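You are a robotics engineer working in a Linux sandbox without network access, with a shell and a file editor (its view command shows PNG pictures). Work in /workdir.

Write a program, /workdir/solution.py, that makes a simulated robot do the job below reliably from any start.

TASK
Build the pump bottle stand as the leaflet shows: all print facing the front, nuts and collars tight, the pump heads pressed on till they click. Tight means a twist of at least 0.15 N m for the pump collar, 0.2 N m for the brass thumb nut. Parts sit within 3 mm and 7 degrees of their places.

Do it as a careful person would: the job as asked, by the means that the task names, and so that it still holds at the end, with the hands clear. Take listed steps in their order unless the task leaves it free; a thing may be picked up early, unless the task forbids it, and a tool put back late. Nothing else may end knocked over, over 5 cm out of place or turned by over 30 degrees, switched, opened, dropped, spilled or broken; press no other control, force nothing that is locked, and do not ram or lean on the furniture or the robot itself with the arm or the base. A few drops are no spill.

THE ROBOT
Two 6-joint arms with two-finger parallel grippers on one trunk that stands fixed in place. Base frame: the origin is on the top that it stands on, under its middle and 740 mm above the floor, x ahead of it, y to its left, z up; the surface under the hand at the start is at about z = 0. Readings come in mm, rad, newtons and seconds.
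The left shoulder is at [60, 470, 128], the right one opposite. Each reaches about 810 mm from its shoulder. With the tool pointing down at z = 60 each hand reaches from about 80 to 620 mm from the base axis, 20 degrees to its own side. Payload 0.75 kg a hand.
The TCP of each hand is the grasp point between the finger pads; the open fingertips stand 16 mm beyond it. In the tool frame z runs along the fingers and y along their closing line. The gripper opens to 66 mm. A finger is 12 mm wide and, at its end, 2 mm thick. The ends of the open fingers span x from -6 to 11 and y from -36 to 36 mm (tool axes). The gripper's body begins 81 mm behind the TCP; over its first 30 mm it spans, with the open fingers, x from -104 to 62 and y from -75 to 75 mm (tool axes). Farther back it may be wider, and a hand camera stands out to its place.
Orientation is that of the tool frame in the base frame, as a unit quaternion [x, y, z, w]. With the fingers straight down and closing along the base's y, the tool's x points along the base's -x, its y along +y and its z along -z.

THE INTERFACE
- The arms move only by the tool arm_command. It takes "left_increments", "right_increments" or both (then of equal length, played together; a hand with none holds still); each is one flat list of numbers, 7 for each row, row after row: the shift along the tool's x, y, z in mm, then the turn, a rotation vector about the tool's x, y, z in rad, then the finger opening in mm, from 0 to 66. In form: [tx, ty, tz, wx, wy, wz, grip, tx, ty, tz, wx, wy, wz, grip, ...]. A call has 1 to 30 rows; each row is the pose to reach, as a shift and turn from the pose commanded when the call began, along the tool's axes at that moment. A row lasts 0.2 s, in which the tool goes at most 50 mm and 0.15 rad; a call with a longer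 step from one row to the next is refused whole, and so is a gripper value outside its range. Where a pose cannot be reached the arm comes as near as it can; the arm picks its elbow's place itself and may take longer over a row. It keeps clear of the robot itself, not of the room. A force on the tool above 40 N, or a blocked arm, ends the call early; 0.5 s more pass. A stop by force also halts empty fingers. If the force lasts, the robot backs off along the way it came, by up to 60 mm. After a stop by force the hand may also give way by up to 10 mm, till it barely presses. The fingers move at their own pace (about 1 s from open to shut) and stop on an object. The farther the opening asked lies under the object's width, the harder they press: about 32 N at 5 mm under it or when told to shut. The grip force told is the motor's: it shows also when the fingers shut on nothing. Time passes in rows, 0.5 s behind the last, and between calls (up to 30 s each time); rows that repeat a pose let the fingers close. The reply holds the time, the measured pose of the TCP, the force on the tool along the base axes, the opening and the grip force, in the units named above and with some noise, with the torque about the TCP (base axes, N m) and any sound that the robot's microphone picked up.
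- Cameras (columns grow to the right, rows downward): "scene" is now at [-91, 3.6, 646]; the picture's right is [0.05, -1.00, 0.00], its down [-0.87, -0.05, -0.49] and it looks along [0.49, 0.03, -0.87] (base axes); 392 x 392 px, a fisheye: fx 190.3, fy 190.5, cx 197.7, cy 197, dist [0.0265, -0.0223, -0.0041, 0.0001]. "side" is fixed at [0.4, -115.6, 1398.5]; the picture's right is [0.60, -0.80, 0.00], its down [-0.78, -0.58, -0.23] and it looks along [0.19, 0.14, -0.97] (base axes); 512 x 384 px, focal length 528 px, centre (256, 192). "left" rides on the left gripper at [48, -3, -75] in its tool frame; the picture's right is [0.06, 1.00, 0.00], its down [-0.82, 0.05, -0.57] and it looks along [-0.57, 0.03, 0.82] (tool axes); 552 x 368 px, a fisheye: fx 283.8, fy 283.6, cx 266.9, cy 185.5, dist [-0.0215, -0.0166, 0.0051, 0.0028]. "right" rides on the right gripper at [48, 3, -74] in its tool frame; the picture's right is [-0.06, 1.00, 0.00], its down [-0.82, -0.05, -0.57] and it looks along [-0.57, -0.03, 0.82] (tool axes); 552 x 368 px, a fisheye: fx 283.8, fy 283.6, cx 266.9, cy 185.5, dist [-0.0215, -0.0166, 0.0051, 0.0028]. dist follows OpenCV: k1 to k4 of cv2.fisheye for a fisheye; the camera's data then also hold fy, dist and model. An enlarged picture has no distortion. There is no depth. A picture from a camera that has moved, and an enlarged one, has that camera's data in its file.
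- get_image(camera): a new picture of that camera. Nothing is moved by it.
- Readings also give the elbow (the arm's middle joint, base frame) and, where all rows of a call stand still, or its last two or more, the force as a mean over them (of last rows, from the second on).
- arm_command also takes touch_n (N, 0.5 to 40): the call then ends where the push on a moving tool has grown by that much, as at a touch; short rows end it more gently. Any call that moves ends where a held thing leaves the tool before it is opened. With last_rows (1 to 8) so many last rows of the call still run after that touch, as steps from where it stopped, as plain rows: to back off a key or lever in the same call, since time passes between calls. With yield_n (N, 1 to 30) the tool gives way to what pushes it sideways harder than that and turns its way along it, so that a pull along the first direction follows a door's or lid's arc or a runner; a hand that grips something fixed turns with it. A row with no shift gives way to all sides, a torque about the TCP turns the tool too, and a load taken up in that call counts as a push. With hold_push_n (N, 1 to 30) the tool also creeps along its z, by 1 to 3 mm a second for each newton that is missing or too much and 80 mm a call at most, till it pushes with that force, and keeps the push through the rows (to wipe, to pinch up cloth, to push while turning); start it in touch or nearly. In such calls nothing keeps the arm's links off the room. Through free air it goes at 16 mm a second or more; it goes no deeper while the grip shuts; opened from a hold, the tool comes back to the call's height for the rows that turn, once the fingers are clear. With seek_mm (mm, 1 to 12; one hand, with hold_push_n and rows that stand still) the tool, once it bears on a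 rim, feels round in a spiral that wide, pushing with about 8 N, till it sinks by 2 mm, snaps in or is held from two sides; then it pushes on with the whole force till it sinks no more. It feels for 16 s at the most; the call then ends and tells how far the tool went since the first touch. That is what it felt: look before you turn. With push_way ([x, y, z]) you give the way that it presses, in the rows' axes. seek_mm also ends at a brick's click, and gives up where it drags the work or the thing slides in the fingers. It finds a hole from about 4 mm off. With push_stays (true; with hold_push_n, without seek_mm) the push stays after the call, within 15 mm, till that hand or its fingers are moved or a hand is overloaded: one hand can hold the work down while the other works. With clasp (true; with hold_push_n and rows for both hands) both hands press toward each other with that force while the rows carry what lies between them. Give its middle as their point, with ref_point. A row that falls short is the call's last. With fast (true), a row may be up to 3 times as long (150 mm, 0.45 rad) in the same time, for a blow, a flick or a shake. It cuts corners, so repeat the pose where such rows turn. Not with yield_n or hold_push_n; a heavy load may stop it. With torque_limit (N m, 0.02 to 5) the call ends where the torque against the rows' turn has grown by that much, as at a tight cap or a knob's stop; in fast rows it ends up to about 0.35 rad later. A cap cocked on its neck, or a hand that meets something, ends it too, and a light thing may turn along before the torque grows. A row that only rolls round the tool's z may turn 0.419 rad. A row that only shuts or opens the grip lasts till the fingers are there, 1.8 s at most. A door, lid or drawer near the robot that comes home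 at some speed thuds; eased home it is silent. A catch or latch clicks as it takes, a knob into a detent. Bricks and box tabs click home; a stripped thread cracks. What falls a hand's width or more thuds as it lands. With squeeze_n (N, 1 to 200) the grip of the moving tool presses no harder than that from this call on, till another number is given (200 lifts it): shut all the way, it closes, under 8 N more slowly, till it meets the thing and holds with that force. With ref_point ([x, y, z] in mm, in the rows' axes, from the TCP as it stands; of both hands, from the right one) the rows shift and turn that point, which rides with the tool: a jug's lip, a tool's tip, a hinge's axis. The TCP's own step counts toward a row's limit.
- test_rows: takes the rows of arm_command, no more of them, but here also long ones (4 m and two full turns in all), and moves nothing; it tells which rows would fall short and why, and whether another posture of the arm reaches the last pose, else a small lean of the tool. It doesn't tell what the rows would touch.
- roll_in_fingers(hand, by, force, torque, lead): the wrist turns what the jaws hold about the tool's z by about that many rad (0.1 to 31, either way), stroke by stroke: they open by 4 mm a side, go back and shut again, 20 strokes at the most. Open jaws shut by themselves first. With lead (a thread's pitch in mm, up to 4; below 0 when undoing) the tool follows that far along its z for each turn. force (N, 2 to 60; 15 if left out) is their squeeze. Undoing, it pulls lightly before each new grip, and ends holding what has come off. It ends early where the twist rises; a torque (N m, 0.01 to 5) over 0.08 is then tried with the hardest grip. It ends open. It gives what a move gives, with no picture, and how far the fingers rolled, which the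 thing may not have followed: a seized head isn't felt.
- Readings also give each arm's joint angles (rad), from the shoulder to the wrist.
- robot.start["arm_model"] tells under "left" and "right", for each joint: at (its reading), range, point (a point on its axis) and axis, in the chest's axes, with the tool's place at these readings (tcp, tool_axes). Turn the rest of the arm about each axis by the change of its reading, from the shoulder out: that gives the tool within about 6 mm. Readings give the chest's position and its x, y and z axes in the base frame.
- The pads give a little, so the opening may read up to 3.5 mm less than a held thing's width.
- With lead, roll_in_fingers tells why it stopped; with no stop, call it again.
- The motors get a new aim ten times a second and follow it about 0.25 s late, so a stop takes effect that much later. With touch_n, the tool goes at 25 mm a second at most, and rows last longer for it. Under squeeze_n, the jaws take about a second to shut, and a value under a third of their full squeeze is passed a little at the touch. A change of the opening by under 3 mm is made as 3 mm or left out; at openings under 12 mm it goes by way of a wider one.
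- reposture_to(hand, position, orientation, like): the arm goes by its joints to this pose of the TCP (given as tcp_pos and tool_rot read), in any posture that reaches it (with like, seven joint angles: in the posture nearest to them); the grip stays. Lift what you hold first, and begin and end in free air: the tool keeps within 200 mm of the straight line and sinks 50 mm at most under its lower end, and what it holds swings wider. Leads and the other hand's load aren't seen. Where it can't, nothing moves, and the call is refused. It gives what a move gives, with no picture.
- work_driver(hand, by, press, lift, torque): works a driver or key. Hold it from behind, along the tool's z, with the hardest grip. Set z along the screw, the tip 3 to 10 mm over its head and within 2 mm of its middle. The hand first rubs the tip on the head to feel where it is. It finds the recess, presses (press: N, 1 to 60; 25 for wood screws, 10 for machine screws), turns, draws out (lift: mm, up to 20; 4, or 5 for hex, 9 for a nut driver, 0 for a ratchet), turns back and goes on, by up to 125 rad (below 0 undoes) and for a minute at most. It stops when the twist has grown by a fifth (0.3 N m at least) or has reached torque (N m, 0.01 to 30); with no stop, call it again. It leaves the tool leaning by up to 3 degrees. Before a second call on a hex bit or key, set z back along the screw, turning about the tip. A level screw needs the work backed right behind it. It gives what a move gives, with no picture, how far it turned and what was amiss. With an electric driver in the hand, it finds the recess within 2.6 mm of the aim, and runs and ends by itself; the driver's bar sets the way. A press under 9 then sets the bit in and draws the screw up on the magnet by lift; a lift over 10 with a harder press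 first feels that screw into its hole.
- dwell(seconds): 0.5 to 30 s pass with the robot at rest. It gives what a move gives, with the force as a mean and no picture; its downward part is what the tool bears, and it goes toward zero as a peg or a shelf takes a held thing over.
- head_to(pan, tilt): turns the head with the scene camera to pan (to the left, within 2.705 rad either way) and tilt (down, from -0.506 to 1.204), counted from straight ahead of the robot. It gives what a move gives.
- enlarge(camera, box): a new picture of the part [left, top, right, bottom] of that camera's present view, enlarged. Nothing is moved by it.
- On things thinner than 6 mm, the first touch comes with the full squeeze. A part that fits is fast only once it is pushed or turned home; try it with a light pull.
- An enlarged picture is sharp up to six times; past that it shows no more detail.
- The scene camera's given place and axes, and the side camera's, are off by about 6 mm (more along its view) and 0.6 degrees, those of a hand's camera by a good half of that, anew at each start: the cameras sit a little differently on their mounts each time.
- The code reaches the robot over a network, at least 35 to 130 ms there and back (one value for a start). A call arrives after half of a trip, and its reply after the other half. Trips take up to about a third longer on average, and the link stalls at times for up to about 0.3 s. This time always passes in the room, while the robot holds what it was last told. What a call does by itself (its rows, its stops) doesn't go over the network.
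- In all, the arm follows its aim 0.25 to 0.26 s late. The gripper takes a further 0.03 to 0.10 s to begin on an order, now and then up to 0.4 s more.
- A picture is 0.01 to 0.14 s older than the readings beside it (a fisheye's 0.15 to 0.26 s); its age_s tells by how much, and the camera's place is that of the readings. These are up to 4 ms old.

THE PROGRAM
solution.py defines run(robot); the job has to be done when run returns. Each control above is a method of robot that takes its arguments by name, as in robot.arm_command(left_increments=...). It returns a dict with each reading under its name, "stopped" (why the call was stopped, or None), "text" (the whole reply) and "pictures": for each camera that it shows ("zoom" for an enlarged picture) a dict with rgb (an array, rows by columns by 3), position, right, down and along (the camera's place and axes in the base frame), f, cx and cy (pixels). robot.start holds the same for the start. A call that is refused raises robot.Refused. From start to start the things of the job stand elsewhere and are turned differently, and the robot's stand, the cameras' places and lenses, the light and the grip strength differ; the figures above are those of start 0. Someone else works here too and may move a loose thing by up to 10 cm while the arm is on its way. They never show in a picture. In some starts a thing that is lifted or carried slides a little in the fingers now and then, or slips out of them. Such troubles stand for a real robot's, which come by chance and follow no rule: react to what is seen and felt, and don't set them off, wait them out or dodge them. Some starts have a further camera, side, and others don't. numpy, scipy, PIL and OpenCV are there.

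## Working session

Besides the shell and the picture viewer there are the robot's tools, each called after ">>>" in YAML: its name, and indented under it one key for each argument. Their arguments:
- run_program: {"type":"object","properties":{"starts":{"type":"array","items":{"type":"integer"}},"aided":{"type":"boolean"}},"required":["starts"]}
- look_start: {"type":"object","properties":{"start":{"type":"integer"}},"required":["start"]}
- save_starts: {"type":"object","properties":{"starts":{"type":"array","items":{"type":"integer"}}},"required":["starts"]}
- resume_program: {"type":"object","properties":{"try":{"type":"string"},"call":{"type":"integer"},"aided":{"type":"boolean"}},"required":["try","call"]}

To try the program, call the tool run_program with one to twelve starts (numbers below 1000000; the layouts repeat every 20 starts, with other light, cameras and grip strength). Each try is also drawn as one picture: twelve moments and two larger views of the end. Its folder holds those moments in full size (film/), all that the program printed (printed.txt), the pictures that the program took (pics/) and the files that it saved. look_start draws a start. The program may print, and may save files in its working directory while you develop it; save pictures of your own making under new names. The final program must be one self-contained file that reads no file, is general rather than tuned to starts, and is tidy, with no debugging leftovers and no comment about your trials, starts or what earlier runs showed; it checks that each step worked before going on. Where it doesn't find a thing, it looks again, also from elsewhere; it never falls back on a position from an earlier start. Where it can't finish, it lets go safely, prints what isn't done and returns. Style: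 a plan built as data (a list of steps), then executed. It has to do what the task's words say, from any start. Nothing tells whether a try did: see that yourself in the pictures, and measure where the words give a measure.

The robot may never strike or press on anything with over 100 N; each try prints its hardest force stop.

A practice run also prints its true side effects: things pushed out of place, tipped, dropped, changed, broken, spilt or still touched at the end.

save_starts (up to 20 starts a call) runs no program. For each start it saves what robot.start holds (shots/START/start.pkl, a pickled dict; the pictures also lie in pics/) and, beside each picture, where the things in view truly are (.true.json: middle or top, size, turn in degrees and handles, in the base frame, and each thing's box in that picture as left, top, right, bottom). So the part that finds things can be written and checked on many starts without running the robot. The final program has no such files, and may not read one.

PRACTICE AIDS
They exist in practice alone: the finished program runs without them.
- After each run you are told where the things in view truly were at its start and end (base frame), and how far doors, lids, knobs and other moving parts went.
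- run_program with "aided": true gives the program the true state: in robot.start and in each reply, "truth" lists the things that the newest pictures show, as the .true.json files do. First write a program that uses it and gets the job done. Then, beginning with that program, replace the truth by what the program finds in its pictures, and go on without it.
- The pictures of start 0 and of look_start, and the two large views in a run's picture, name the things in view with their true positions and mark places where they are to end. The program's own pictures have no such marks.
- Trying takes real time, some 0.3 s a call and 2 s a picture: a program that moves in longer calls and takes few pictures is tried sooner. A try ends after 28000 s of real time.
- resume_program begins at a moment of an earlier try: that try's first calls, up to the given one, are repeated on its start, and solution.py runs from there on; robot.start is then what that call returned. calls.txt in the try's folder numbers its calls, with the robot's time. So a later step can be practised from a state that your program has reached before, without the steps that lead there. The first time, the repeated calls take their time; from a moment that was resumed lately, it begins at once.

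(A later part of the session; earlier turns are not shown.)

```bash
cd /workdir; sed -n 400,770p src/p9*
```

```text
    def grasp(self, arm, part, spin, hold, distance, way):
        """Come in from that far along the way, grip the part and lift it."""
        how = HANDLING[part.kind]

        def over(height):
            return flat(*height * way) @ part.T @ spin @ hold

        arm.travel(over(distance), pace=12, rest=2, grip=how.width + 12)
        if not self.eyes.look(arm, part, level(0.5, 0.5), SHOVED):
            raise Trouble(f'the {part.name} is not where it was seen')
        arm.settle(over(distance), side=1.2, height=4, angle=1.5 * DEG)
        arm.travel(over(0), pace=8)
        arm.settle(over(0), side=1.5, height=1.5, angle=1.5 * DEG)
        arm.set_grip(0)
        if not -4.5 < arm.opening - how.width < 2:
            raise Trouble(f'the grip on the {part.name} failed')
        if part.parent is not self.stand:
            part.home = part.T @ spin
        local = inv(arm.tool) @ part.T @ spin
        part.put(flat(y=-apply(local, apply(hold, FINGER_END * Z))[1]) @ local, JUST_GRIPPED, arm,
                 flat(z=10))
        arm.held = part
        arm.travel(arm.within_reach(flat(z=how.entry + 12) @ arm.tool), pace=8, rest=2)
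        self.check_held(arm)

    def check_held(self, arm):
        """Measure how the part sits in the fingers."""
        part = arm.held
        if (arm.opening < HANDLING[part.kind].width - 6
                or not self.eyes.look(arm, part, *SLIDES, margin=10)):
            raise Trouble(f'the {part.name} is not seen in the fingers')

    # ------------------------------------------------------------ parts that have fallen over

    def set_upright(self, arm, part):
        """Look closely at a loose part, and stand it up on the table if it has fallen over."""
        for _ in range(4):
            middle = apply(part.T, part.kind.middle)
            heading = math.atan2(*(middle - arm.shoulder)[1::-1])
            T = downward(*middle[:2], part.points[:, 2].max() + 60, heading) @ flat(30)
            self.cruise(arm, arm.within_reach(T), grip=66, rest=2)
            size = norm(part.points - middle).max()
            if not self.eyes.identify(self.eyes.shoot(arm, [middle], size + 22), part):
                raise Trouble(f'the {part.name} is not where it was seen')
            if tilt_of(part.T) < 0.3:
                part.astray = False
                return
            self.turn_up(arm, part)
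        raise Trouble(f'the {part.name} does not stand')

    def turn_up(self, arm, part):
        """Grip a part with the tool leaning one way, and set it down leaning the other way."""
        hold, lean = self.choose_slant(arm, part)
        self.park(arm)
        place = self.choose_place(arm, part, hold, lean)
        way = -(part.T @ hold)[:3, 2]
        self.swing_to(arm, flat(*45 * way) @ part.T @ hold, grip=HANDLING[part.kind].width + 20)
        if not self.eyes.look(arm, part, level(1, 2), SHOVED, margin=15):
            raise Trouble(f'the {part.name} is not where it was seen')
        self.grasp(arm, part, flat(), hold, 26, way)
        T = place @ flat(*-apply(part.local, WAIST[part.kind] * Z))
        T[2, 3] -= part.kind.shape.lowest(T @ part.local)
        self.swing_to(arm, flat(z=25) @ T)
        self.check_held(arm)
        self.set_down(arm, T, 26)
        arm.travel(arm.tool @ flat(z=-40), pace=8)
        self.swing_to(arm, flat(z=70) @ self.straight(arm.tool))

    @staticmethod
    def straight(T):
        """The pose T without its lean."""
        return downward(*T[:3, 3], math.atan2(-T[0, 1], T[1, 1]))

    def swing_to(self, arm, T, **options):
        """Go to a pose with another lean, changing that high over everything."""
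        height = self.ceiling() + 35
        arm.travel(arm.raised(arm.tool, height), pace=15)
        arm.travel(arm.raised(T, height), **options)
        arm.travel(T, pace=12, rest=2)

    def slant_fits(self, arm, T, part):
        """Whether the arm gets down to a slanted pose with ease, and its hand has room there."""
        poses = [T, T @ flat(z=-45), flat(z=80) @ T]
        if not (all(map(arm.can_reach, poses)) and arm.wrist_is_easy(T)):
            return False
        body = GRIPPER_FACE, GRIPPER_SIDES
        return min(self.clearance(P, body, part) for P in poses) > 16 and not arm.meets_robot(T)

    def choose_slant(self, arm, part):
        """The grip with which a part gets most nearly upright, and the lean to set it down with."""
        choices, floor = [], part.kind.shape.lowest(part.T)
        spins = [side + angle for side in (90, -90) for angle in range(-45, 46, 15)]
        for spin, slant, depth in grid(spins, range(-180, 180, 5), (6, 4, 2)):
            hold = downward(0, 0, WAIST[part.kind], spin * DEG, slant * DEG)
            hold = hold @ flat(-3.4, 0, depth - FINGER_END)
            T, lean = part.T @ hold, np.clip(slant, -32, 54)
            if T[2, 2] < -0.55:
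                cost = max(0, abs(slant - lean) - 5) + 8 * (1 + T[2, 2] + abs(T[2, 1])) - 4 * depth
                choices.append((cost + 0.01 * abs(lean), hold, lean * DEG))
        fingers = [finger_points(HANDLING[part.kind].width + 12)]
        for _, hold, lean in sorted(choices, key=lambda choice: choice[0]):
            T = part.T @ hold
            if (self.clearance(T, fingers, part, floor) > 1.5 and self.slant_fits(arm, T, part)):
                return hold, lean
        raise Trouble(f'the fallen {part.name} is out of reach')

    def choose_place(self, arm, part, hold, lean):
        """A pose with that lean over a bare spot of the table, as high as the part's waist."""
        view = self.eyes.overview((330, 480 * arm.side, 0), 180)
        spots = grid(range(240, 440, 30), arm.side * np.arange(390, 620, 30), [0])
        around = spots[:, None] + np.vstack([r * circle(12) for r in (15, 30, 45)])
        bare = view.shows('table', apply(inv(self.eyes.camera(view)), around)).mean(1) > 0.95
        for spot in sorted(spots[bare], key=lambda spot: abs(norm(spot - arm.shoulder) - 340)):
            heading = math.atan2(*(spot - arm.shoulder)[1::-1]) + (lean < 0) * math.pi
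            for swing in (70, -70, 90, -90, 50, -50):
                T = downward(*spot[:2], WAIST[part.kind], heading + swing * DEG, lean)
                if self.slant_fits(arm, T @ flat(-3.4, 0, -10), part):
                    return T
        raise Trouble(f'there is no room to stand the {part.name} up')

    # ------------------------------------------------------------ putting in

    def guides(self, step):
        """The things on the stand that the part goes onto."""
        below = {PUMP_BODY: BOTTLE, PUMP_COLLAR: PUMP_BODY, PUMP_HEAD: PUMP_BODY}.get(step.kind)
        return [self.parts[other.name] for other in self.plan
                if other.kind is below and other.x == step.x]

    def goal(self, step):
        """Where the part's seat is in the room, centred on the thing under it."""
        T = self.stand.T @ self.seat(step)
        for guide in self.guides(step):
            T[:2, 3] = apply(guide.T, [0, 0, HANDLING[guide.kind].top])[:2]
        return T

    def see_seat(self, arm, step, more=(), doubts=(SHOVED,)):
        """Measure the stand and what the step's part has to fit; gives the view if it matched."""
        seat = self.stand.T @ self.seat(step)
        reach = [130, 45, 0] if step.kind is BAR else 45
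        view = self.eyes.shoot(arm, [*apply(seat, reach * circle(8)), *more])
        if not self.eyes.measure(view, self.stand, level(0.5, 0.2), *doubts):
            return None
        for part in self.guides(step):
            self.eyes.measure(view, part, level(0.3, 0.3, 0.1, 0.2))
        return view

    def over_seat(self, step, height):
        """The tool's pose with the held part that high over its seat."""
        return flat(z=height) @ self.goal(step) @ inv(self.parts[step.name].local)

    def gap(self, step):
        return self.parts[step.name].T[2, 3] - self.goal(step)[2, 3]

    def offside(self, step):
        return norm((self.parts[step.name].T - self.goal(step))[:2, 3])

    def line_up(self, arm, step):
        """Bring the held part just over the mouth of its seat."""
        how = HANDLING[step.kind]
        if step.kind is BAR:
            self.stand.loosen(level(0, 0.8))
        for x, y, rise in OTHER_VIEWS:
            above = self.over_seat(step, how.entry + 20 + rise)
            aside = arm.within_reach(above @ flat(*how.aside) @ flat(x, y))
            if norm((above - arm.tool)[:2, 3]) > 90:
                self.cruise(arm, aside, rest=2)
            else:
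                arm.travel(arm.raised(arm.tool, arm.lowest(above)[2]), aside, pace=8, rest=2)
            self.check_held(arm)
            if self.see_seat(arm, step):
                break
        else:
            raise Trouble('the stand is not where it was seen')
        arm.travel(arm.within_reach(self.over_seat(step, how.entry + 12)),
                   arm.within_reach(self.over_seat(step, how.entry + 6)), pace=8, rest=2)
        self.check_held(arm)
        self.see_seat(arm, step, doubts=())
        arm.settle(self.over_seat(step, how.entry + 4), arm.held.local[:3, 3], 0.8, 2)

    def sink(self, arm, step):
        """Lower the held part in short stages, wriggling at the mouth and wherever it catches."""
        lip, floor = HANDLING[step.kind].entry, HANDLING[step.kind].floor
        swing = 3 * DEG if step.kind is BAR else 0.0
        while True:
            aim = max(lip - 7, floor - 3)
            if not arm.wriggle(self.over_seat(step, aim), arm.held.local[:3, 3], 4.5, swing):
                raise Trouble(f'the {arm.name} arm was stopped on its way down')
            if self.gap(step) > max(lip - 3.5, floor + 2):
                return False
            while floor + 2 < self.gap(step) < aim + 3.5:
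                aim = max(self.gap(step) - 8, floor - 2)
                arm.lower(self.over_seat(step, aim))
            lip = self.gap(step)
            if lip <= floor + 2:
                return self.offside(step) < BESIDE
            arm.travel(self.over_seat(step, lip + 3), pace=4, free=False)
            lip += 1

    def bring(self, step):
        """Fetch a part and put it in as far as it goes by itself."""
        part = self.parts[step.name]
        self.locate(part)
        arm = self.take(step.hand)
        if arm.held is None:
            if part.kind.falls and (part.astray or tilt_of(part.T) > 0.3):
                self.set_upright(arm, part)
            self.pick(arm, part, step)
        arm.heard_click = False
        for _ in range(4):
            self.line_up(arm, step)
            if self.sink(arm, step):
                return
        raise Trouble(f'the {part.name} does not go in')

    def let_go(self, arm, step):
        """Open the fingers; the part now counts as on the stand, though not yet as seated."""
        part, gap = arm.held, self.gap(step)
        arm.relax()
        arm.set_grip(arm.opening + 12)
        arm.held = None
        part.put(flat(z=max(gap, 0)) @ self.seat(step), level(0.7, 2, 2, 1.5), self.stand)

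    def see_on_stand(self, arm, step):
        """Measure how a part lies against its seat; tells whether it was seen."""
        part = self.parts[step.name]
        view = self.see_seat(arm, step, part.points)
        return view and self.eyes.measure(view, part, level(0.3, 1, 1, 0.5), level(2, 6, 5, 4))

    def sits(self, step, gap):
        """Whether the part, as last seen, is square on its seat and at most that far over it."""
        part = self.parts[step.name]
        if part.parent is not self.stand:
            return False
        off = inv(self.goal(step)) @ part.T
        return (self.offside(step) < BESIDE and self.gap(step) < gap and tilt_of(off) < 6.5 * DEG
                and abs(yaw_of(off)) < 6 * DEG)

    def back_off(self, arm, step):
        """Lift the open fingers off a part on the stand and look at it."""
        part = self.parts[step.name]
        arm.travel(arm.raised(arm.tool, part.points[:, 2].max() + 8), pace=8, rest=2)
        if not self.see_on_stand(arm, step):
            raise Trouble(f'the {part.name} is not seen on the stand')

    def confirm(self, step, gap=2.8):
        part = self.parts[step.name]
        if not self.sits(step, gap):
            raise Trouble(f'the {step.name} does not sit right')
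        if part.kind in (BOTTLE, BAR):
            part.put(self.seat(step), level(0.5, 0.5), self.stand)
        part.seated = True

    def place(self, step):
        """Set a part into its seat; it drops the last bit by itself."""
        arm, gap = self.arms[step.hand], HANDLING[step.kind].floor + 2.3
        if not self.sits(step, gap):
            self.bring(step)
            self.let_go(arm, step)
            self.back_off(arm, step)
        self.confirm(step, gap)

    def press_on(self, step):
        """Set a head on its stem and push till it clicks: in the grip, else from above."""
        arm = self.arms[step.hand]
        if not self.sits(step, HANDLING[step.kind].floor + 1):
            self.bring(step)
            arm.press()
            self.let_go(arm, step)
            self.back_off(arm, step)
        if not arm.heard_click and self.sits(step, HANDLING[step.kind].floor + 1):
            top = apply(self.parts[step.name].T, HANDLING[step.kind].top * Z)
            T = flat(*top, yaw_of(self.stand.T)) @ grip(0, -90) @ flat(-3.4)
            arm.travel(arm.within_reach(flat(z=8) @ T), pace=8, rest=2, grip=0)
            arm.settle(flat(z=6) @ T, FINGER_END * Z, side=1, height=2, angle=1.5 * DEG)
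            arm.lower(flat(z=-1) @ T)
            arm.press()
            arm.travel(arm.within_reach(flat(z=10) @ T), pace=8, grip=40)
            self.back_off(arm, step)
        self.confirm(step)

    # ------------------------------------------------------------ threads

    def screw_on(self, step):
        """Start the thread under a light push, run the part down in strokes and tighten it."""
        arm = self.arms[step.hand]
        if not self.sits(step, HANDLING[step.kind].floor + 2):
            self.bring(step)
            arm.roll_to(arm.ROLL, 0.2, push=2, torque_limit=0.15)
            self.let_go(arm, step)
        for _ in range(12):
            self.regrip(arm, step, -arm.ROLL, LIGHT_GRIP)
            if not arm.roll_to(arm.ROLL, 0.2, push=2, torque_limit=0.1) and self.tighten(arm, step):
                break
        else:
            raise Trouble(f'the {step.name} does not get tight')
        self.loosen_grip(arm, step)
        self.back_off(arm, step)
        self.confirm(step)

    def loosen_grip(self, arm, step):
        arm.relax()
        arm.set_grip(HANDLING[step.kind].width + 12, squeeze_n=FULL_GRIP)

    def regrip(self, arm, step, angle, squeeze, inset=0.0):
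        """Take hold of a part on its thread anew, with the wrist at that angle.

        The inset puts the part nearer to the middle of the pads, which lies off the wrist's axis.
        """
        part, how = self.parts[step.name], HANDLING[step.kind]
        self.loosen_grip(arm, step)
        if not arm.aim_known:
            arm.travel(arm.raised(arm.tool, part.points[:, 2].max() + 12), pace=10)
            arm.restore_aim(arm.q - arm.lag(arm.q))
        arm.roll_to(angle, rest=3)
        view = self.eyes.shoot(arm, part.points, 25)
        self.eyes.measure(view, self.stand, level(0.7, 0.3), level(4, 2))
        if not self.eyes.measure(view, part, level(0.2, 0, 1.5, 0.3), level(1, 0, 4, 3)):
            raise Trouble(f'the {part.name} is not seen on its thread')
        if self.offside(step) > BESIDE:
            raise Trouble(f'the {part.name} is beside its thread')
        height = self.goal(step)[2, 3] + np.clip(self.gap(step), 0, how.floor) + how.grips[0][2, 3]
        T = downward(*part.T[:2, 3], height, yaw_of(arm.tool) + math.pi) @ flat(-inset)
        if arm.tool[2, 3] > height + 12:
            arm.travel(arm.raised(T, part.points[:, 2].max() + 5), T, pace=8)
        arm.settle(T, 8 * Z, side=0.9, height=2, angle=1.2 * DEG)
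        arm.set_grip(0, squeeze_n=squeeze)
        if not -4.5 < arm.opening - how.width < 2:
            raise Trouble(f'the grip on the {part.name} failed')

    def tighten(self, arm, step):
        """Turn on in small steps with the full grip; tells whether the twist got high enough."""
        self.regrip(arm, step, -0.8, FULL_GRIP, inset=3)
        twists = []
        while len(twists) < 18 and max(twists, default=0) < TWIST:
            arm.play([arm.aim + 0.04 * np.eye(6)[5]] * 2)
            twists.append(arm.twist)
            if len(twists) == 9 and max(twists) < 0.4 * TWIST:
                break
        return max(twists) > 0.9 * TWIST


# ---------------------------------------------------------------- the plan

Step = namedtuple('Step', 'action name kind colour hand x')
PRODUCTS = [('shampoo', 'green', -PITCH), ('conditioner', 'purple', 0.0),
            ('body wash', 'orange', PITCH)]

PLAN = [
    Step(Builder.set_up, 'stand', STAND, 'black', None, 0.0),
    *[Step(Builder.place, f'{name} sign', SIGN, colour, 'left', x) for name, colour, x in PRODUCTS],
    *[Step(Builder.place, f'{name} bottle', BOTTLE, colour, 'left', x)
      for name, colour, x in PRODUCTS],
    Step(Builder.place, 'locking bar', BAR, 'black', 'left', 0.0),
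    *[Step(Builder.screw_on, f'{name} thumb nut', THUMB_NUT, 'brass', 'right', x)
      for name, x in (('left', -POST_X), ('right', POST_X))],
    *[Step(Builder.place, f'{name} pump body', PUMP_BODY, 'white', 'right', x)
      for name, _, x in PRODUCTS],
    *[Step(Builder.screw_on, f'{name} pump collar', PUMP_COLLAR, 'steel', 'right', x)
      for name, _, x in PRODUCTS],
    *[Step(Builder.press_on, f'{name} pump head', PUMP_HEAD, 'black', 'right', x)
      for name, _, x in PRODUCTS]]


def run(robot):
    builder, left_over = Builder(robot, PLAN), list(PLAN)
    while left_over and builder.carry_out(left_over[0]):
        left_over.pop(0)
    builder.finish()
    print('Not done: ' + ', '.join(step.name for step in left_over) if left_over else 'Done.')
```

```bash
cd /workdir; cat src/p8*
```

```text
# ---------------------------------------------------------------- finding things

class Thing:
    """A thing whose pose is tracked: in the room, in a hand or on the stand."""

    def __init__(self, name, kind, belief, colour=None):
        self.name, self.kind, self.belief, self.colour = name, kind, belief, colour
        self.parent, self.base, self.pivot = None, None, None
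        self.printed, self.home, self.seated, self.astray = None, None, False, False
        belief.reset(self, np.zeros(6))

    def put(self, T, doubt, parent=None, pivot=None):
        """Start anew from a pose in the parent's frame.

        The doubt gives the standard deviations of a shift (mm) and a turn (degrees) along and
        about the axes of the pivot. That is the thing's own frame unless another is given, or
        a level one in its middle if it has fallen over.
        """
        if pivot is None:
            pivot = flat(*apply(T, self.kind.middle)) if tilt_of(T) > 0.3 else T
        self.parent, self.pivot = parent, pivot
        self.base, self.seated = inv(self.pivot) @ T, False
        self.belief.reset(self, np.zeros(6))
        self.loosen(doubt)

    def loosen(self, doubt):
        """Allow that it has moved by about so much."""
        spin = DEG if self.kind.period or abs(self.base[2, 2]) < 0.95 else 0.0
        self.belief.fade(self, 1.0, np.multiply(doubt, [1, 1, 1, DEG, DEG, spin]))

    def lose(self):
        self.parent, self.base, self.seated = None, None, False

    @property
    def known(self):
        return self.base is not None and getattr(self.parent, 'known', True)

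    @property
    def local(self):
        return self.pivot @ twist(self.belief[self]) @ self.base

    @property
    def T(self):
        if isinstance(self.parent, Arm):
            return self.parent.tool @ self.local
        return self.parent.T @ self.local if self.parent else self.local

    @property
    def points(self):
        return apply(self.T, self.kind.shape.edges[:, :3])


def stages(size):
    """Multiples of a standard deviation to try, where one of them makes so many search steps."""
    count = min(10, int(1.25 * size))
    return np.arange(-count, count + 1) * 2.5 / max(count, 1)


class Eyes:
    """Takes pictures and draws from them what they tell about things and arms."""

    def __init__(self, robot, belief, things):
        self.robot, self.belief, self.things = robot, belief, things
        self.lenses = {name: View(picture, colour_cast(picture))
                       for name, picture in robot.start['pictures'].items()}
        belief.reset('scene', [7, 7, 9] + [0.014] * 3)
        belief.reset('glance', np.zeros(6))

    def turn_head(self, pan, tilt):
        self.robot.head_to(pan=pan, tilt=tilt)
        self.lenses['scene'] = self.picture('scene')

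    def picture(self, camera, points=None, arm=None):
        """A picture, enlarged to hold these points (camera frame) where that helps."""
        lens = self.lenses[camera]
        if points is not None:
            pixels = np.clip(lens.project(points), 0, lens.size)
            low, high = pixels.min(0), pixels.max(0)
            size = max((high - low).max() + 8, lens.size[0] / (4 if arm else 6))
            if size < 0.8 * lens.size[1]:
                corner = np.clip((low + high - size) / 2, 0, lens.size - size)
                box = [int(v) for v in np.r_[corner, np.floor(corner) + size]]
                reply = self.robot.enlarge(camera=camera, box=box)
                return View(reply['pictures']['zoom'], lens.cast, arm)
        return View(self.robot.get_image(camera=camera)['pictures'][camera], lens.cast, arm)

    def overview(self, middle, half):
        """The scene camera's picture of the room around a point."""
        points = np.array(middle) + half * circle(4)
        to_camera = inv(self.camera(self.lenses['scene']))
        return self.picture('scene', apply(to_camera, points))

    def camera(self, view):
        if view.arm:
            return view.arm.true_pose(view.joints) @ view.arm.true_mount()
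        return view.T @ twist(self.belief['scene'])

    def screens(self, view, thing):
        """The fingers and the other known things, as the view has them."""
        to_camera = inv(self.camera(view))
        found = [(other.kind.shape, to_camera @ other.T) for other in self.things
                 if other is not thing and other.known
                 and not (other.seated and other.parent is thing)]
        if view.arm:
            found.append((finger_solids(view.opening), inv(view.arm.true_mount())))
        return found

    def gauge_fingers(self, arm):
        """Learn from the finger ends where the camera sits on the hand."""
        shape = finger_edges(arm.opening)
        view = self.picture(arm.name, apply(inv(arm.mount), shape.edges[:, :3]), arm)
        fit = self.match(view, shape, lambda: inv(arm.true_mount()), arm.keys[3:], ())
        return self.accept(fit, 0.88)

    def shoot(self, arm, points, margin=5.0):
        """A hand's picture of these points in the room."""
        arm.age_calibration(arm.q)
        points = apply(inv(arm.tool @ arm.true_mount()), points)
        around = margin * np.vstack([np.eye(3), -np.eye(3)])[:, None]
        return self.picture(arm.name, (points + around).reshape(-1, 3), arm)

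    def look(self, arm, thing, *doubts, margin=8.0):
        """Measure a thing in a new picture of a hand; gives the view if it matched."""
        view = self.shoot(arm, thing.points, margin)
        return view if self.measure(view, thing, *doubts) else None

    def measure(self, view, thing, *doubts):
        """Match a thing near where it is believed to be, and keep the result if it is good.

        The doubts are ways in which it may have moved, the likeliest first.
        """
        best, cov = None, self.belief.cov
        for doubt in doubts or [np.zeros(6)]:
            self.belief.cov = cov.copy()
            thing.loosen(doubt)
            fit = self.try_fit(view, thing)
            if fit and fit.surprise < 6 and (best is None or fit.share > best.share + 0.06):
                best = fit
            if best and best.share > 0.88:
                break
        self.belief.cov = cov
        return self.accept(best, 0.55)

    def reconcile(self, views, thing):
        """Measure a thing in several views of a hand; tells how many of them matched.

        A first match can go wrong and mislead the rest, so each view is tried as the first.
        """
        start, results = self.belief.state, []
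        for first in range(len(views)):
            self.belief.state, fits = start, []
            for view in views[first:] + views[:first]:
                view.arm.age_calibration(view.joints)
                fits.append(self.measure(view, thing))
            worths = [fit.share - 0.01 * fit.surprise ** 2 for fit in fits if fit]
            results.append((sum(worths), len(worths), self.belief.state))
        _, matched, self.belief.state = max(results, key=lambda result: result[0])
        return matched

    def try_fit(self, view, thing, start=None):
        arm = view.arm
        if arm and thing.parent is arm:
            keys, predict = [arm.keys[3], thing], lambda: inv(arm.true_mount()) @ thing.local
        else:
            keys = (arm.keys if arm else ['scene']) + [thing]
            keys += [thing.parent] * isinstance(thing.parent, Thing)
            predict = lambda: inv(self.camera(view)) @ thing.T
        return self.match(view, self.laden(thing), predict, keys, self.screens(view, thing), start)

    def laden(self, thing):
        """The shape of a thing with all that sits on it."""
        shape = Shape()
        shape.join(thing.kind.shape, flat())
        for other in self.things:
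            if other.seated and other.parent is thing:
                shape.join(other.kind.shape, other.local)
        return shape

    def accept(self, fit, share):
        """Keep a fit if that share of its edges matched; gives the fit, or None."""
        if fit is None or fit.share < share:
            return None
        self.belief.mean, self.belief.cov = fit.mean, fit.cov
        return fit

    def match(self, view, shape, nominal, keys, screens, start=None):
        belief = self.belief
        belief.reset('glance', [0.08 if view.arm else 0.8] * 3 + [0.001] * 3)

        def predict():
            return nominal() @ twist(belief['glance'])

        keys = keys + ['glance']
        seen, slopes = belief.slopes(predict, keys)
        points = view.samples(shape, seen, screens)[0]
        if len(points) < 15:
            return None
        points = apply(seen, points)
        scale = view.focal[0] / np.median(points[:, 2] if view.fisheye is None else norm(points))
        fine = max(0.8, 0.14 * scale)
        step = 0.0
        if start is None:
            cov = slopes @ belief.cov @ slopes.T
            start, step = self.rough(view, shape, seen, cov, points, scale, screens)
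        blurs = [*np.geomspace(max(2.5 * fine, 1.5 * step), fine, 4), fine]
        return belief.fit(predict, keys, lambda T, blur: view.pull(shape, T, blur, screens),
                          start, blurs)

    @staticmethod
    def rough(view, shape, seen, cov, points, scale, screens):
        """The best pose on a grid over the uncertain shifts and turn, and the grid's step (px)."""
        middle = points.mean(0)
        at_middle = np.hstack([np.eye(3), np.cross(np.eye(3), middle).T])
        shift_cov = at_middle @ cov @ at_middle.T
        to_pixels = (view.project(middle + 0.01 * np.eye(3)) - view.project(middle)).T / 0.01
        pixel_cov = to_pixels @ shift_cov @ to_pixels.T
        reach = 3.5 * math.sqrt(np.linalg.eigvalsh(pixel_cov)[-1])
        spins, axes = np.linalg.eigh(cov[3:, 3:])
        spread, lever, ray = math.sqrt(spins[-1]), scale * norm(points - middle).max(), unit(middle)
        depth = (ray @ np.linalg.solve(shift_cov, ray)) ** -0.5
        swing, zoom = lever * spread, lever * depth / norm(middle)
        if max(reach, 2.5 * swing, 2.5 * zoom) < 4:
            return seen, 0.0
        step = max(1.5, reach / 25)
        line = np.arange(-int(reach / step), int(reach / step) + 1) * step
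        offsets = grid(line, line)
        weighted = offsets @ np.linalg.inv(pixel_cov)
        distance = (weighted * offsets).sum(1)
        shifts = (weighted @ to_pixels @ shift_cov)[distance < 13]
        best, best_score = seen, -1.0
        for spin, dive in grid(*(stages(size / step) for size in (swing, zoom))):
            turned = (flat(*middle + dive * depth * ray) @ turn(spin * spread * axes[:, -1])
                      @ flat(*-middle) @ seen)
            scores = view.sweep(shape, turned, shifts, math.ceil(step), screens)
            scores -= 0.004 * (distance[distance < 13] + spin ** 2 + dive ** 2)
            if scores.max() > best_score:
                best, best_score = flat(*shifts[scores.argmax()]) @ turned, scores.max()
        return best, step

    def candidates(self, view, thing, rest):
        """Scored poses on the table at which the thing, resting in the pose rest, may be seen."""
        kind, to_camera = thing.kind, inv(self.camera(view))
        places = grid(np.arange(70, 530, 3), np.arange(-600, 600, 3), [0])
        middles = apply(to_camera, places + apply(rest, kind.middle))
        places = places[view.inside(view.project(middles)) & (middles[:, 2] > 0)]
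        period = kind.period if tilt_of(rest) < 0.1 else 2 * math.pi
        size = norm(apply(rest, kind.shape.edges[:, :3])[:, :2]).max()
        found = []
        for yaw in np.linspace(0, period, max(1, round(period * size / 6)), endpoint=False):
            T = flat(yaw=yaw) @ rest
            near = places
            for part in np.array_split(apply(T, kind.core), 2):
                share = view.shows(thing.colour, apply(to_camera, near[:, None] + part)).mean(1)
                near = near[share > 0.55]
            cells = np.floor(near / 120) @ [1, 100, 0]
            for cell in np.unique(cells):
                spots = near[cells == cell]
                middle = spots.mean(0)
                scores = view.sweep(kind.shape, to_camera @ flat(*middle) @ T,
                                    (spots - middle) @ to_camera[:3, :3].T, 2)
                for i in np.argsort(-scores)[:12]:
                    found.append((scores[i], view, flat(*spots[i]) @ T))
        return found

    def find(self, views, thing, rests, doubt):
        """Search the views for a thing where they show no other known thing."""
        thing.lose()
        core = thing.kind.core
        found = [c for view in views for rest in rests for c in self.candidates(view, thing, rest)]
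        tried, best = [], None
        for score, view, T in sorted((c for c in found if c[0] > 0.42), key=lambda c: -c[0]):
            points = apply(T, core)
            if any(norm(points - other).max() < 20 for other in tried):
                continue
            if self.covered(view, thing, points, 3.0).mean() > 0.4:
                continue
            tried.append(points)
            thing.put(T, doubt)
            fit = self.try_fit(view, thing)
            if fit and fit.surprise < 6:
                colour = view.shows(thing.colour, apply(fit.seen, core)).mean()
                worth = fit.share + 0.3 * colour + 0.5 * score
                if colour > 0.5 and (best is None or worth > best[0]):
                    best = worth, view, T, fit.seen
            if len(tried) == 5:
                break
        if best:
            _, view, T, seen = best
            thing.put(T, doubt)
            thing.loosen(level(60, 20))
            if self.accept(self.try_fit(view, thing, seen), 0.65):
                return view
        thing.lose()
        return None

    def identify(self, view, thing):
        """Tell from a close view whether a thing stands or how it lies; False if it isn't seen."""
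        kind, middle, best = thing.kind, apply(thing.T, thing.kind.middle), None
        doubt, first = level(5, 12, 2.5, 1.5), yaw_of(thing.T)
        for rest in [kind.resting(0), *kind.falls]:
            period = kind.period if abs(rest[2, 2]) > 0.95 else 2 * math.pi
            for yaw in first + np.arange(0, max(period - 0.01, 0.01), 45 * DEG):
                T = flat(*middle[:2], 0, yaw) @ rest
                thing.put(T, doubt)
                fit = self.try_fit(view, thing)
                if fit and fit.surprise < 6:
                    colour = view.shows(thing.colour, apply(fit.seen, kind.core)).mean()
                    worth = fit.share + 0.2 * colour + 0.04 * (tilt_of(T) < 0.3)
                    if best is None or worth > best[0]:
                        best = worth, T, fit.seen
        if best:
            thing.put(best[1], doubt)
        return best and self.accept(self.try_fit(view, thing, best[2]), 0.65)

    def covered(self, view, thing, points, margin):
        """Which points in the room the view has inside or behind something else."""
        points = apply(inv(self.camera(view)), points)
        hidden = ~view.inside(view.project(points))
        for shape, T in self.screens(view, thing):
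            hidden |= shape.hides(inv(T)[:3, 3], apply(inv(T), points), margin)
        return hidden

    def read_print(self, view, thing):
        """Note which sides of a thing show lettering in the view, and which are blank."""
        camera = self.camera(view)
        for side in range(len(thing.printed)):
            T = thing.T @ flat(yaw=side * thing.kind.period)
            points = apply(T, thing.kind.lettering)
            hidden = self.covered(view, thing, points[:, ::8].reshape(-1, 3), 1.0)
            seen = ~hidden.reshape(len(points), -1).any(1)
            if seen.mean() > 0.6 and unit(camera[:3, 3] - points.mean((0, 1))) @ T[:3, 1] < -0.12:
                grain = np.percentile(view.grain(apply(inv(camera), points[seen])), 85)
                thing.printed[side] += np.clip(grain / 0.025 - 1, -1, 1) * (1 if view.arm else 0.4)
```

```bash
cd /workdir; cat src/p2* src/p4* src/p5* src/p6*
```

```text
# ---------------------------------------------------------------- shapes

class Shape:
    """Sample points on the edges of a thing, and convex solids that hide what is behind them."""

    def __init__(self, step=2.0):
        self.step = step
        self.edges = np.zeros((0, 16))
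        self.solids = []

    def _add(self, points, tangent, face1, face2, radius, crease, tone, sunk=0.0):
        parts = (points, tangent, face1, face2, [radius], [crease], [tone], [sunk])
        rows = [np.broadcast_to(p, (len(points), np.shape(p)[-1])) for p in parts]
        self.edges = np.vstack([self.edges, np.hstack(rows)])

    def line(self, a, b, face1, face2, radius=0.0, crease=True, tone=0):
        """The edge between two faces (given by their normals), rounded by radius.

        A crease also shows where both faces are seen. Tone -1 says that the thing is darker
        than what lies beside its outline, +1 that it is lighter.
        """
        a, b = np.array(a, float), np.array(b, float)
        count = max(1, round(norm(b - a) / self.step))
        points = a + np.outer((np.arange(count) + 0.5) / count, b - a)
        self._add(points, unit(b - a), face1, face2, radius, crease, tone)

    def rim(self, middle, a, b, up=1, out=1, cut=0.0, **style):
        """A level rectangle of half sides a and b; out = -1 makes it the rim of a hole."""
        for side in (1, -1):
            for along, across, length, width in ((X, Y, a, b), (Y, X, b, a)):
                centre, half = middle + side * width * across, (length - cut) * along
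                self.line(centre - half, centre + half, up * Z, out * side * across, **style)

    def solid(self, corners):
        self.solids.append(np.unique(ConvexHull(corners).equations.round(5) + 0.0, axis=0))

    def box(self, low, high):
        self.solid(list(itertools.product(*zip(low, high))))

    def block(self, low, high, radius=0.0, foot=True, **style):
        """A box with rounded edges."""
        low, high = np.array(low, float), np.array(high, float)
        middle, (a, b, c) = (low + high) / 2, (high - low) / 2 - radius
        for up in (1, -1) if foot else (1,):
            self.rim(middle + up * c * Z, a, b, up, radius=radius, **style)
        for i, j in itertools.product((1, -1), repeat=2):
            corner = middle + [i * a, j * b, 0]
            self.line(corner - c * Z, corner + c * Z, i * X, j * Y, radius, **style)
        self.box(low + 0.3 * radius, high - 0.3 * radius)

    def lathe(self, profile, at=(0, 0), solid=True):
        """A round thing. The profile lists (radius, height, show) with the stuff on its right.

        In show, 'o' adds the outline at that corner, 'c' also its crease, and '|' the two
        sides of the stretch that follows. Holes count as filled, but their chamfers show.
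        """
        centre = np.r_[at, 0.0]
        steps = np.diff([p[:2] for p in profile], axis=0)
        faces = unit(steps[:, ::-1] * [-1.0, 1.0])
        for i, (r, z, show) in enumerate(profile):
            if 'o' in show or 'c' in show:
                out = circle(max(12, round(2 * math.pi * r / self.step)))
                one, two = (f[0] * out + f[1] * Z for f in faces[i - 1:i + 1])
                self._add(centre + r * out + z * Z, np.cross(Z, out), one, two, 0, 'c' in show, 0,
                          sunk=max(0, steps[i][1]))
            if i == len(steps):
                break
            r2, z2 = profile[i + 1][:2]
            if '|' in show:
                for side in (1, -1):
                    self.line(centre + z * Z, centre + z2 * Z, 0 * Z, side * Z, r)
            if solid and z2 < z:
                rings = r * circle(16) + z * Z, r2 * circle(16) + z2 * Z
                self.solid(centre + np.vstack(rings))

    def join(self, other, T):
        """Take in another shape at the pose T."""
        directions = other.edges[:, 3:12].reshape(-1, 3) @ T[:3, :3].T
        edges = np.c_[apply(T, other.edges[:, :3]), directions.reshape(-1, 9), other.edges[:, 12:]]
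        self.edges = np.vstack([self.edges, edges])
        self.solids += [planes @ inv(T) for planes in other.solids]

    def lowest(self, T):
        """The height of the shape's lowest point at the pose T."""
        across = norm(np.cross(self.edges[:, 3:6], T[2, :3]))
        return (apply(T, self.edges[:, :3])[:, 2] - self.edges[:, 12] * across).min()

    def outline(self, eye, which):
        """Of these edge points, those that face the eye: place, tangent, outward way and tone."""
        point, tangent, one, two = (self.edges[which, i:i + 3] for i in (0, 3, 6, 9))
        radius, crease, tone, sunk = self.edges[which, 12:].T
        sight = unit(eye - point)
        seen1, seen2 = (one * sight).sum(1), (two * sight).sum(1)
        rod = ~one.any(1)
        border = rod | ((seen1 > 0) != (seen2 > 0))
        shown = border | ((np.minimum(seen1, seen2) > 0.03) & (crease > 0))
        out = unit(np.cross(tangent, sight))
        out *= np.where(rod, two[:, 2], np.sign((out * (one + two)).sum(1) + 1e-9))[:, None]
        graze = np.minimum(radius / (norm(np.cross(tangent, eye - point)) + 1e-9), 0.9)[:, None]
        toward = unit(sight - tangent * (tangent * sight).sum(1)[:, None])
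        bulge = np.where(border[:, None], out * np.sqrt(1 - graze ** 2) + toward * graze,
                         unit(one + two))
        point = point + radius[:, None] * bulge
        shown[shown] = ~self.hides(eye, (point + np.outer(sunk, Z))[shown], -0.3)
        return point[shown], tangent[shown], out[shown], (tone * border)[shown]

    def hides(self, eye, points, margin):
        """Which points lie behind the solids, when these are grown by the margin."""
        hidden = np.zeros(len(points), bool)
        rays = points - eye
        for planes in self.solids:
            speed = rays @ planes[:, :3].T + 1e-12
            meet = (margin - planes[:, 3] - planes[:, :3] @ eye) / speed
            enter = np.where(speed < 0, meet, -np.inf).max(1)
            leave = np.where(speed > 0, meet, np.inf).min(1)
            hidden |= (enter < leave) & (leave > 0) & (enter < 1 - 0.5 / norm(rays))
        return hidden


def circle(count):
    angles = np.arange(count) * 2 * math.pi / count
    return np.c_[np.cos(angles), np.sin(angles), 0 * angles]


# ---------------------------------------------------------------- pictures

class View:
    """One picture, with the camera's pose as read and its colour cast."""

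    BINS = 8

    def __init__(self, picture, cast, arm=None):
        self.rgb, self.cast, self.arm = picture['rgb'], cast, arm
        self.light = ((self.rgb / 255.0) ** 2.2).astype(np.float32)
        self.size = np.array(self.rgb.shape[1::-1])
        self.focal = np.array([picture['f'], picture.get('fy', picture['f'])])
        self.centre = np.array([picture['cx'], picture['cy']]) - 0.5
        self.fisheye = picture.get('dist')
        self.T = camera_pose(picture)
        self.joints, self.opening = (arm.q, arm.opening) if arm else (None, None)
        self._maps = {}

    def project(self, points):
        """Pixels of points given in the camera's frame."""
        if self.fisheye is None:
            return self.centre + self.focal * points[..., :2] / np.maximum(points[..., 2:], 1e-3)
        off = np.maximum(norm(points[..., :2]), 1e-9)
        angle = np.arctan2(off, points[..., 2])
        angle = angle * np.polyval([*self.fisheye[::-1], 1], np.minimum(angle, 1.4) ** 2)
        return self.centre + self.focal * points[..., :2] * (angle / off)[..., None]

    def inside(self, pixels):
        ok = np.all((pixels > 3) & (pixels < self.size - 4), axis=-1)
        return ok if self.fisheye is None else ok & (norm((pixels - self.centre) / self.focal) < 1)

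    def shows(self, colour, points):
        """Whether the picture has that colour at points given in the camera's frame."""
        if colour not in self._maps:
            balanced = (cv2.blur(self.rgb, (3, 3)) / self.cast).astype(np.float32)
            hsv = cv2.cvtColor(balanced, cv2.COLOR_RGB2HSV)
            hsv[..., 2] /= np.percentile(hsv[..., 2], 90)
            low, high = np.array(COLOURS[colour]).T
            self._maps[colour] = np.all((hsv >= low) & (hsv <= high), axis=2)
        pixels = self.project(points)
        index = np.clip(pixels + 0.5, 0, self.size - 1).astype(int)
        return self._maps[colour][index[..., 1], index[..., 0]] & self.inside(pixels)

    def grain(self, points):
        """How strongly the light changes in fine detail along each row of points."""
        pixels = self.project(points).astype(np.float32)
        light = cv2.remap(self.light.mean(2), pixels, None, cv2.INTER_LINEAR)
        fine, coarse = (cv2.blur(light, (width, 1)) for width in (2, 11))
        return np.median(np.abs(fine - coarse) / (coarse + 0.02), axis=1)

    def crossings(self, pixels, normals, reach, tone):
        """Edges on short lines through the pixels: their offsets and strengths (0 to 1)."""
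        along = np.arange(-reach - 1.5, reach + 1.51, 0.5)
        aside = np.arange(-1.5, 1.6)[:, None] * (normals[:, ::-1] * [1, -1])[:, None, None]
        grid = pixels[:, None, None] + along[:, None, None] * normals[:, None, None] + aside
        grid = grid.astype(np.float32).reshape(len(pixels), -1, 2)
        line = cv2.remap(self.light, grid, None, cv2.INTER_LINEAR, None, cv2.BORDER_REPLICATE)
        line = line.reshape(len(pixels), len(along), 4, 3).mean(2)
        slope = line[:, 4:] - line[:, :-4] + line[:, 3:-1] - line[:, 1:-3]
        level = (line.mean(1, keepdims=True) + line.mean((1, 2), keepdims=True)) / 2
        steep = norm(slope / (level + 0.01))
        before, here, after = steep[:, :-2], steep[:, 1:-1], steep[:, 2:]
        shift = 0.5 * (before - after) / np.minimum(before - 2 * here + after, -1e-9)
        contrast = norm(slope / ((line[:, 4:] + line[:, :-4]) / 2 + 0.015))[:, 1:-1] / 3
        real = (here >= before) & (here > after) & (slope.sum(2)[:, 1:-1] * tone[:, None] <= 0)
        strength = real * np.clip(contrast / 0.25 - 0.2, 0, 1)
        return along[3:-3] + 0.5 * np.clip(shift, -1, 1), strength

    def nearness(self, spread):
        """For each direction, how near each pixel is to an edge that runs that way."""
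        if spread not in self._maps:
            image = np.log(cv2.GaussianBlur(self.light, (0, 0), 0.9) + 0.012)
            dx, dy = (cv2.Sobel(image, cv2.CV_32F, *d, scale=1 / 8) for d in ((1, 0), (0, 1)))
            flow = (dx * dx - dy * dy).mean(2) + 2j * (dx * dy).mean(2)
            steep = np.sqrt(np.abs(flow))
            crest = steep > 0.8 * cv2.dilate(steep, np.ones((3, 3)))
            strength = crest * np.clip(steep / 0.05 - 0.35, 0, 1)
            maps = []
            for way in np.arange(self.BINS) * 2 * math.pi / self.BINS:
                match = np.clip(np.cos(np.angle(flow) - way) * 2.5 - 1.2, 0, 1)
                edges = (strength * match).astype(np.float32)
                wide = cv2.dilate(edges, np.ones((2 * spread + 1,) * 2))
                near = cv2.GaussianBlur(wide, (0, 0), 0.7 * spread)
                maps.append(near - 0.6 * cv2.blur(near, (12 * spread + 1,) * 2))
            self._maps[spread] = np.pad(np.array(maps)[:, 1:-1, 1:-1], ((0, 0), (1, 1), (1, 1)))
        return self._maps[spread]

    def samples(self, shape, seen, screens=()):
        """The visible edge points of a shape at the pose seen: points, pixels, normals, tones.

        Screens are (shape, pose in the camera) of other things that may stand in the way.
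        """
        pixels = self.project(apply(seen, shape.edges[:, :3]))
        near = np.all(np.abs(pixels / self.size - 0.5) < 0.7, axis=1)
        points, tangent, out, tone = shape.outline(inv(seen)[:3, 3], near)
        placed = apply(seen, points)
        keep = self.inside(self.project(placed)) & (placed[:, 2] > 5)
        for other, T in screens:
            keep[keep] = ~other.hides(inv(T)[:3, 3], apply(inv(T), placed[keep]), 0.8)
        points, pixels = points[keep], self.project(placed[keep])
        ahead = unit(self.project(apply(seen, points + 0.1 * tangent[keep])) - pixels)
        beside = self.project(apply(seen, points + 0.1 * out[keep])) - pixels
        normals = ahead[:, ::-1] * [1, -1]
        normals *= np.where((normals * beside).sum(1) < 0, -1, 1)[:, None]
        return points, pixels, normals, tone[keep]

    def sweep(self, shape, seen, shifts, spread, screens=()):
        """How well the edges match when the shape is moved by each shift (camera frame)."""
        points, _, normals, _ = self.samples(shape, seen, screens)
        if len(points) < 10:
            return np.zeros(len(shifts))
        some = np.linspace(0, len(points) - 1, min(len(points), 90)).astype(int)
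        ways = np.round(np.arctan2(*normals[some].T[::-1]) * self.BINS / math.pi).astype(int)
        placed = (apply(seen, points[some]) + shifts[:, None]).astype(np.float32)
        pixels = np.clip(self.project(placed) + 0.5, 0, self.size - 1).astype(int)
        return self.nearness(spread)[ways % self.BINS, pixels[..., 1], pixels[..., 0]].mean(1)

    def pull(self, shape, seen, blur, screens=()):
        """A function that tells, for a pose near seen, how the picture's edges pull on it.

        It gives the information matrix and the pull on a twist in the camera's frame, and the
        share of the edge points that lie on an edge.
        """
        points, pixels, normals, tone = self.samples(shape, seen, screens)
        if len(points) < 10:
            return lambda T: (np.zeros((6, 6)), np.zeros(6), 0.0)
        offsets, strength = self.crossings(pixels, normals, round(2 + 1.6 * blur), tone)
        placed = apply(seen, points)
        moved = np.stack([self.project(placed + 0.01 * e) - pixels for e in (X, Y, Z)], 1)
        slope = (moved * normals[:, None]).sum(2) / 0.01
        slope = np.hstack([slope, np.cross(placed, slope)])

        def forces(T):
            gap = offsets - (normals * (self.project(apply(T, points)) - pixels)).sum(1)[:, None]
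            vote = strength * np.exp(-0.5 * (gap / blur) ** 2)
            total = vote.sum(1) + 1e-9
            trust = total / (total + 0.25)
            weight = trust / blur ** 2 * min(1.0, 100 / len(points))
            return (slope.T @ (slope * weight[:, None]),
                    slope.T @ (weight * (vote * gap).sum(1) / total), (trust > 0.45).mean())
        return forces


def colour_cast(picture):
    """How far a whole picture's colours are off those of the room, as factors."""
    pixels = cv2.blur(picture['rgb'], (5, 5)).reshape(-1, 3)
    pixels = pixels[pixels.min(1) > 15]
    return np.median(pixels / pixels[:, 1:2], axis=0) / ROOM_TINT


def camera_pose(picture):
    u, _, vt = np.linalg.svd(np.array([picture['right'], picture['down'], picture['along']]).T)
    return pose(u @ vt, picture['position'])


# ---------------------------------------------------------------- what is known

class Belief:
    """A Kalman filter over named blocks of small errors."""

    def __init__(self):
        self.blocks = {}
        self.mean = np.zeros(0)
        self.cov = np.zeros((0, 0))

    def reset(self, key, spread):
        """Forget all about a block and give it these standard deviations."""
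        if key not in self.blocks:
            self.blocks[key] = np.arange(len(self.mean), len(self.mean) + len(spread))
            self.mean = np.r_[self.mean, np.zeros(len(spread))]
            self.cov = block_diag(self.cov, np.eye(len(spread)))
        self.fade(key, 0.0, spread)

    def fade(self, key, kept, noise):
        """Keep a share of what is known about a block, and add noise."""
        i = self.blocks[key]
        self.mean[i] *= kept
        self.cov[i] *= kept
        self.cov[:, i] *= kept
        self.cov[i, i] += np.square(noise)

    @property
    def state(self):
        return self.mean.copy(), self.cov.copy()

    @state.setter
    def state(self, state):
        self.mean, self.cov = (values.copy() for values in state)

    def __getitem__(self, key):
        return self.mean[self.blocks[key]]

    def slopes(self, predict, keys):
        """The predicted pose, and how it twists with each error in these blocks."""
        T = predict()
        slopes = np.zeros((6, len(self.mean)))
        for i in np.concatenate([self.blocks[key] for key in keys]):
            self.mean[i] += 1e-4
            change = predict() @ inv(T)
            self.mean[i] -= 1e-4
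            spin = (change - change.T)[[2, 0, 1], [1, 2, 0]] / 2
            slopes[:, i] = np.r_[change[:3, 3], spin] / 1e-4
        return T, slopes

    def fit(self, predict, keys, pull, start, blurs):
        """Pull the predicted pose onto the edges of a picture; nothing is kept yet.

        Gives the new mean and covariance, the share of matched edge points, and the surprise
        (the size of the change in standard deviations).
        """
        prior, T = self.mean.copy(), start
        for blur in blurs:
            forces = pull(T, blur)
            base, slopes = self.slopes(predict, keys)
            gain = self.cov @ slopes.T
            stiffness = np.linalg.inv(slopes @ gain)
            for _ in range(5):
                info, force, share = forces(T)
                change = untwist(T @ inv(base)) + slopes @ (self.mean - prior)
                step = np.linalg.solve(info + stiffness, force - stiffness @ change)
                T, change = twist(step) @ T, change + step
            self.mean = prior + gain @ stiffness @ change
        mean, self.mean = self.mean, prior
        learnt = stiffness - stiffness @ np.linalg.solve(info + stiffness, stiffness)
        cov = self.cov - gain @ learnt @ gain.T
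        return Fit(mean, (cov + cov.T) / 2, share, math.sqrt(change @ stiffness @ change), T)


Fit = namedtuple('Fit', 'mean cov share surprise seen')


# ---------------------------------------------------------------- the arms

UPPER_ARM, FOREARM, HAND = np.array([59.55, 300.0]), 300.0, 199.7
MOUNTS = {'left': [48.3, -2.8, -74.95, -0.4900, -0.4614, 1.4595],
          'right': [48.35, 2.85, -75.57, -0.4688, -0.4980, 1.5740]}


class Linkage:
    """The kinematics of one arm, as read and as it truly is."""

    OFFSET = np.array([0.022, 0.015, 0.015, 0.045, 0.04, 0.04])
    WANDER = np.array([0.001, 0.0015, 0.0015, 0.002, 0.002, 0.002])
    WANDER_WAY = 0.8
    BEND = np.array([0.0, -0.018, 0.0])

    def __init__(self, name, belief):
        self.name, self.belief = name, belief
        self.side = 1 if name == 'left' else -1
        self.shoulder = np.array([60.0, 470.0 * self.side, 128.0])
        self.mount = twist(np.array(MOUNTS[name]))
        self.keys = [(name, what) for what in ('offset', 'wander', 'bend', 'mount')]
        spreads = self.OFFSET, self.WANDER, [0.009] * 3, [3, 3, 4.5] + [0.006] * 3
        for key, spread in zip(self.keys, spreads):
            belief.reset(key, spread)
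        self.calibrated_at = np.zeros(6)

    def frames(self, q):
        """Elbow, wrist and tool at the joint angles q."""
        elbow = (flat(*self.shoulder, q[0]) @ turn(q[1] * Y)
                 @ flat(UPPER_ARM[0], 0, UPPER_ARM[1]) @ turn(q[2] * Y))
        wrist = elbow @ flat(0, 0, FOREARM, q[3]) @ turn(q[4] * Y)
        return elbow, wrist, wrist @ flat(0, 0, HAND, q[5])

    def pose_for(self, q):
        return self.frames(q)[2]

    def joints_for(self, T):
        """The elbow-up joint angles for a pose of the tool."""
        to_wrist = apply(T, -HAND * Z) - self.shoulder
        span, upper = norm(to_wrist), norm(UPPER_ARM)
        if not 100 < span < upper + FOREARM:
            raise Trouble('the pose is out of reach')
        heading = math.atan2(to_wrist[1], to_wrist[0])
        slope = math.atan2(norm(to_wrist[:2]), to_wrist[2])
        lift = slope - math.acos((upper ** 2 + span ** 2 - FOREARM ** 2) / (2 * upper * span))
        lift -= math.atan2(*UPPER_ARM)
        fore = slope + math.acos((FOREARM ** 2 + span ** 2 - upper ** 2) / (2 * FOREARM * span))
        R = inv(flat(yaw=heading) @ turn(fore * Y)) @ T
        return np.array([heading, lift, fore - lift, math.atan2(R[1, 2], R[0, 2]), tilt_of(R),
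                         math.atan2(R[2, 1], -R[2, 0])])

    def errors(self, q):
        """True joint angles minus read ones: offsets, a wandering part, bending by weight."""
        offset, wander, bend = (self.belief[key] for key in self.keys[:3])
        upper, fore, hand = np.sin(np.cumsum(q[[1, 2, 4]]) + [0.2, 0, 0])
        load = [0.5 * upper + 0.4 * fore + 0.1 * hand, 0.4 * fore + 0.1 * hand, 0.3 * hand]
        errors = offset + wander
        errors[[1, 2, 4]] += (bend + self.BEND) * load
        return errors

    def true_pose(self, q):
        return self.pose_for(q + self.errors(q))

    def true_mount(self):
        return self.mount @ twist(self.belief[self.keys[3]])

    def joints_to_reach(self, T):
        """The readings at which the tool truly is at T."""
        true = self.joints_for(T)
        return true - self.errors(true - self.errors(true))

    def age_calibration(self, q):
        """Let the wandering errors fade by the way that the joints have gone."""
        kept = math.exp(-(norm(q - self.calibrated_at) + 0.01) / self.WANDER_WAY)
        self.belief.fade(self.keys[1], kept, self.WANDER * math.sqrt(1 - kept ** 2))
        self.calibrated_at = q
```

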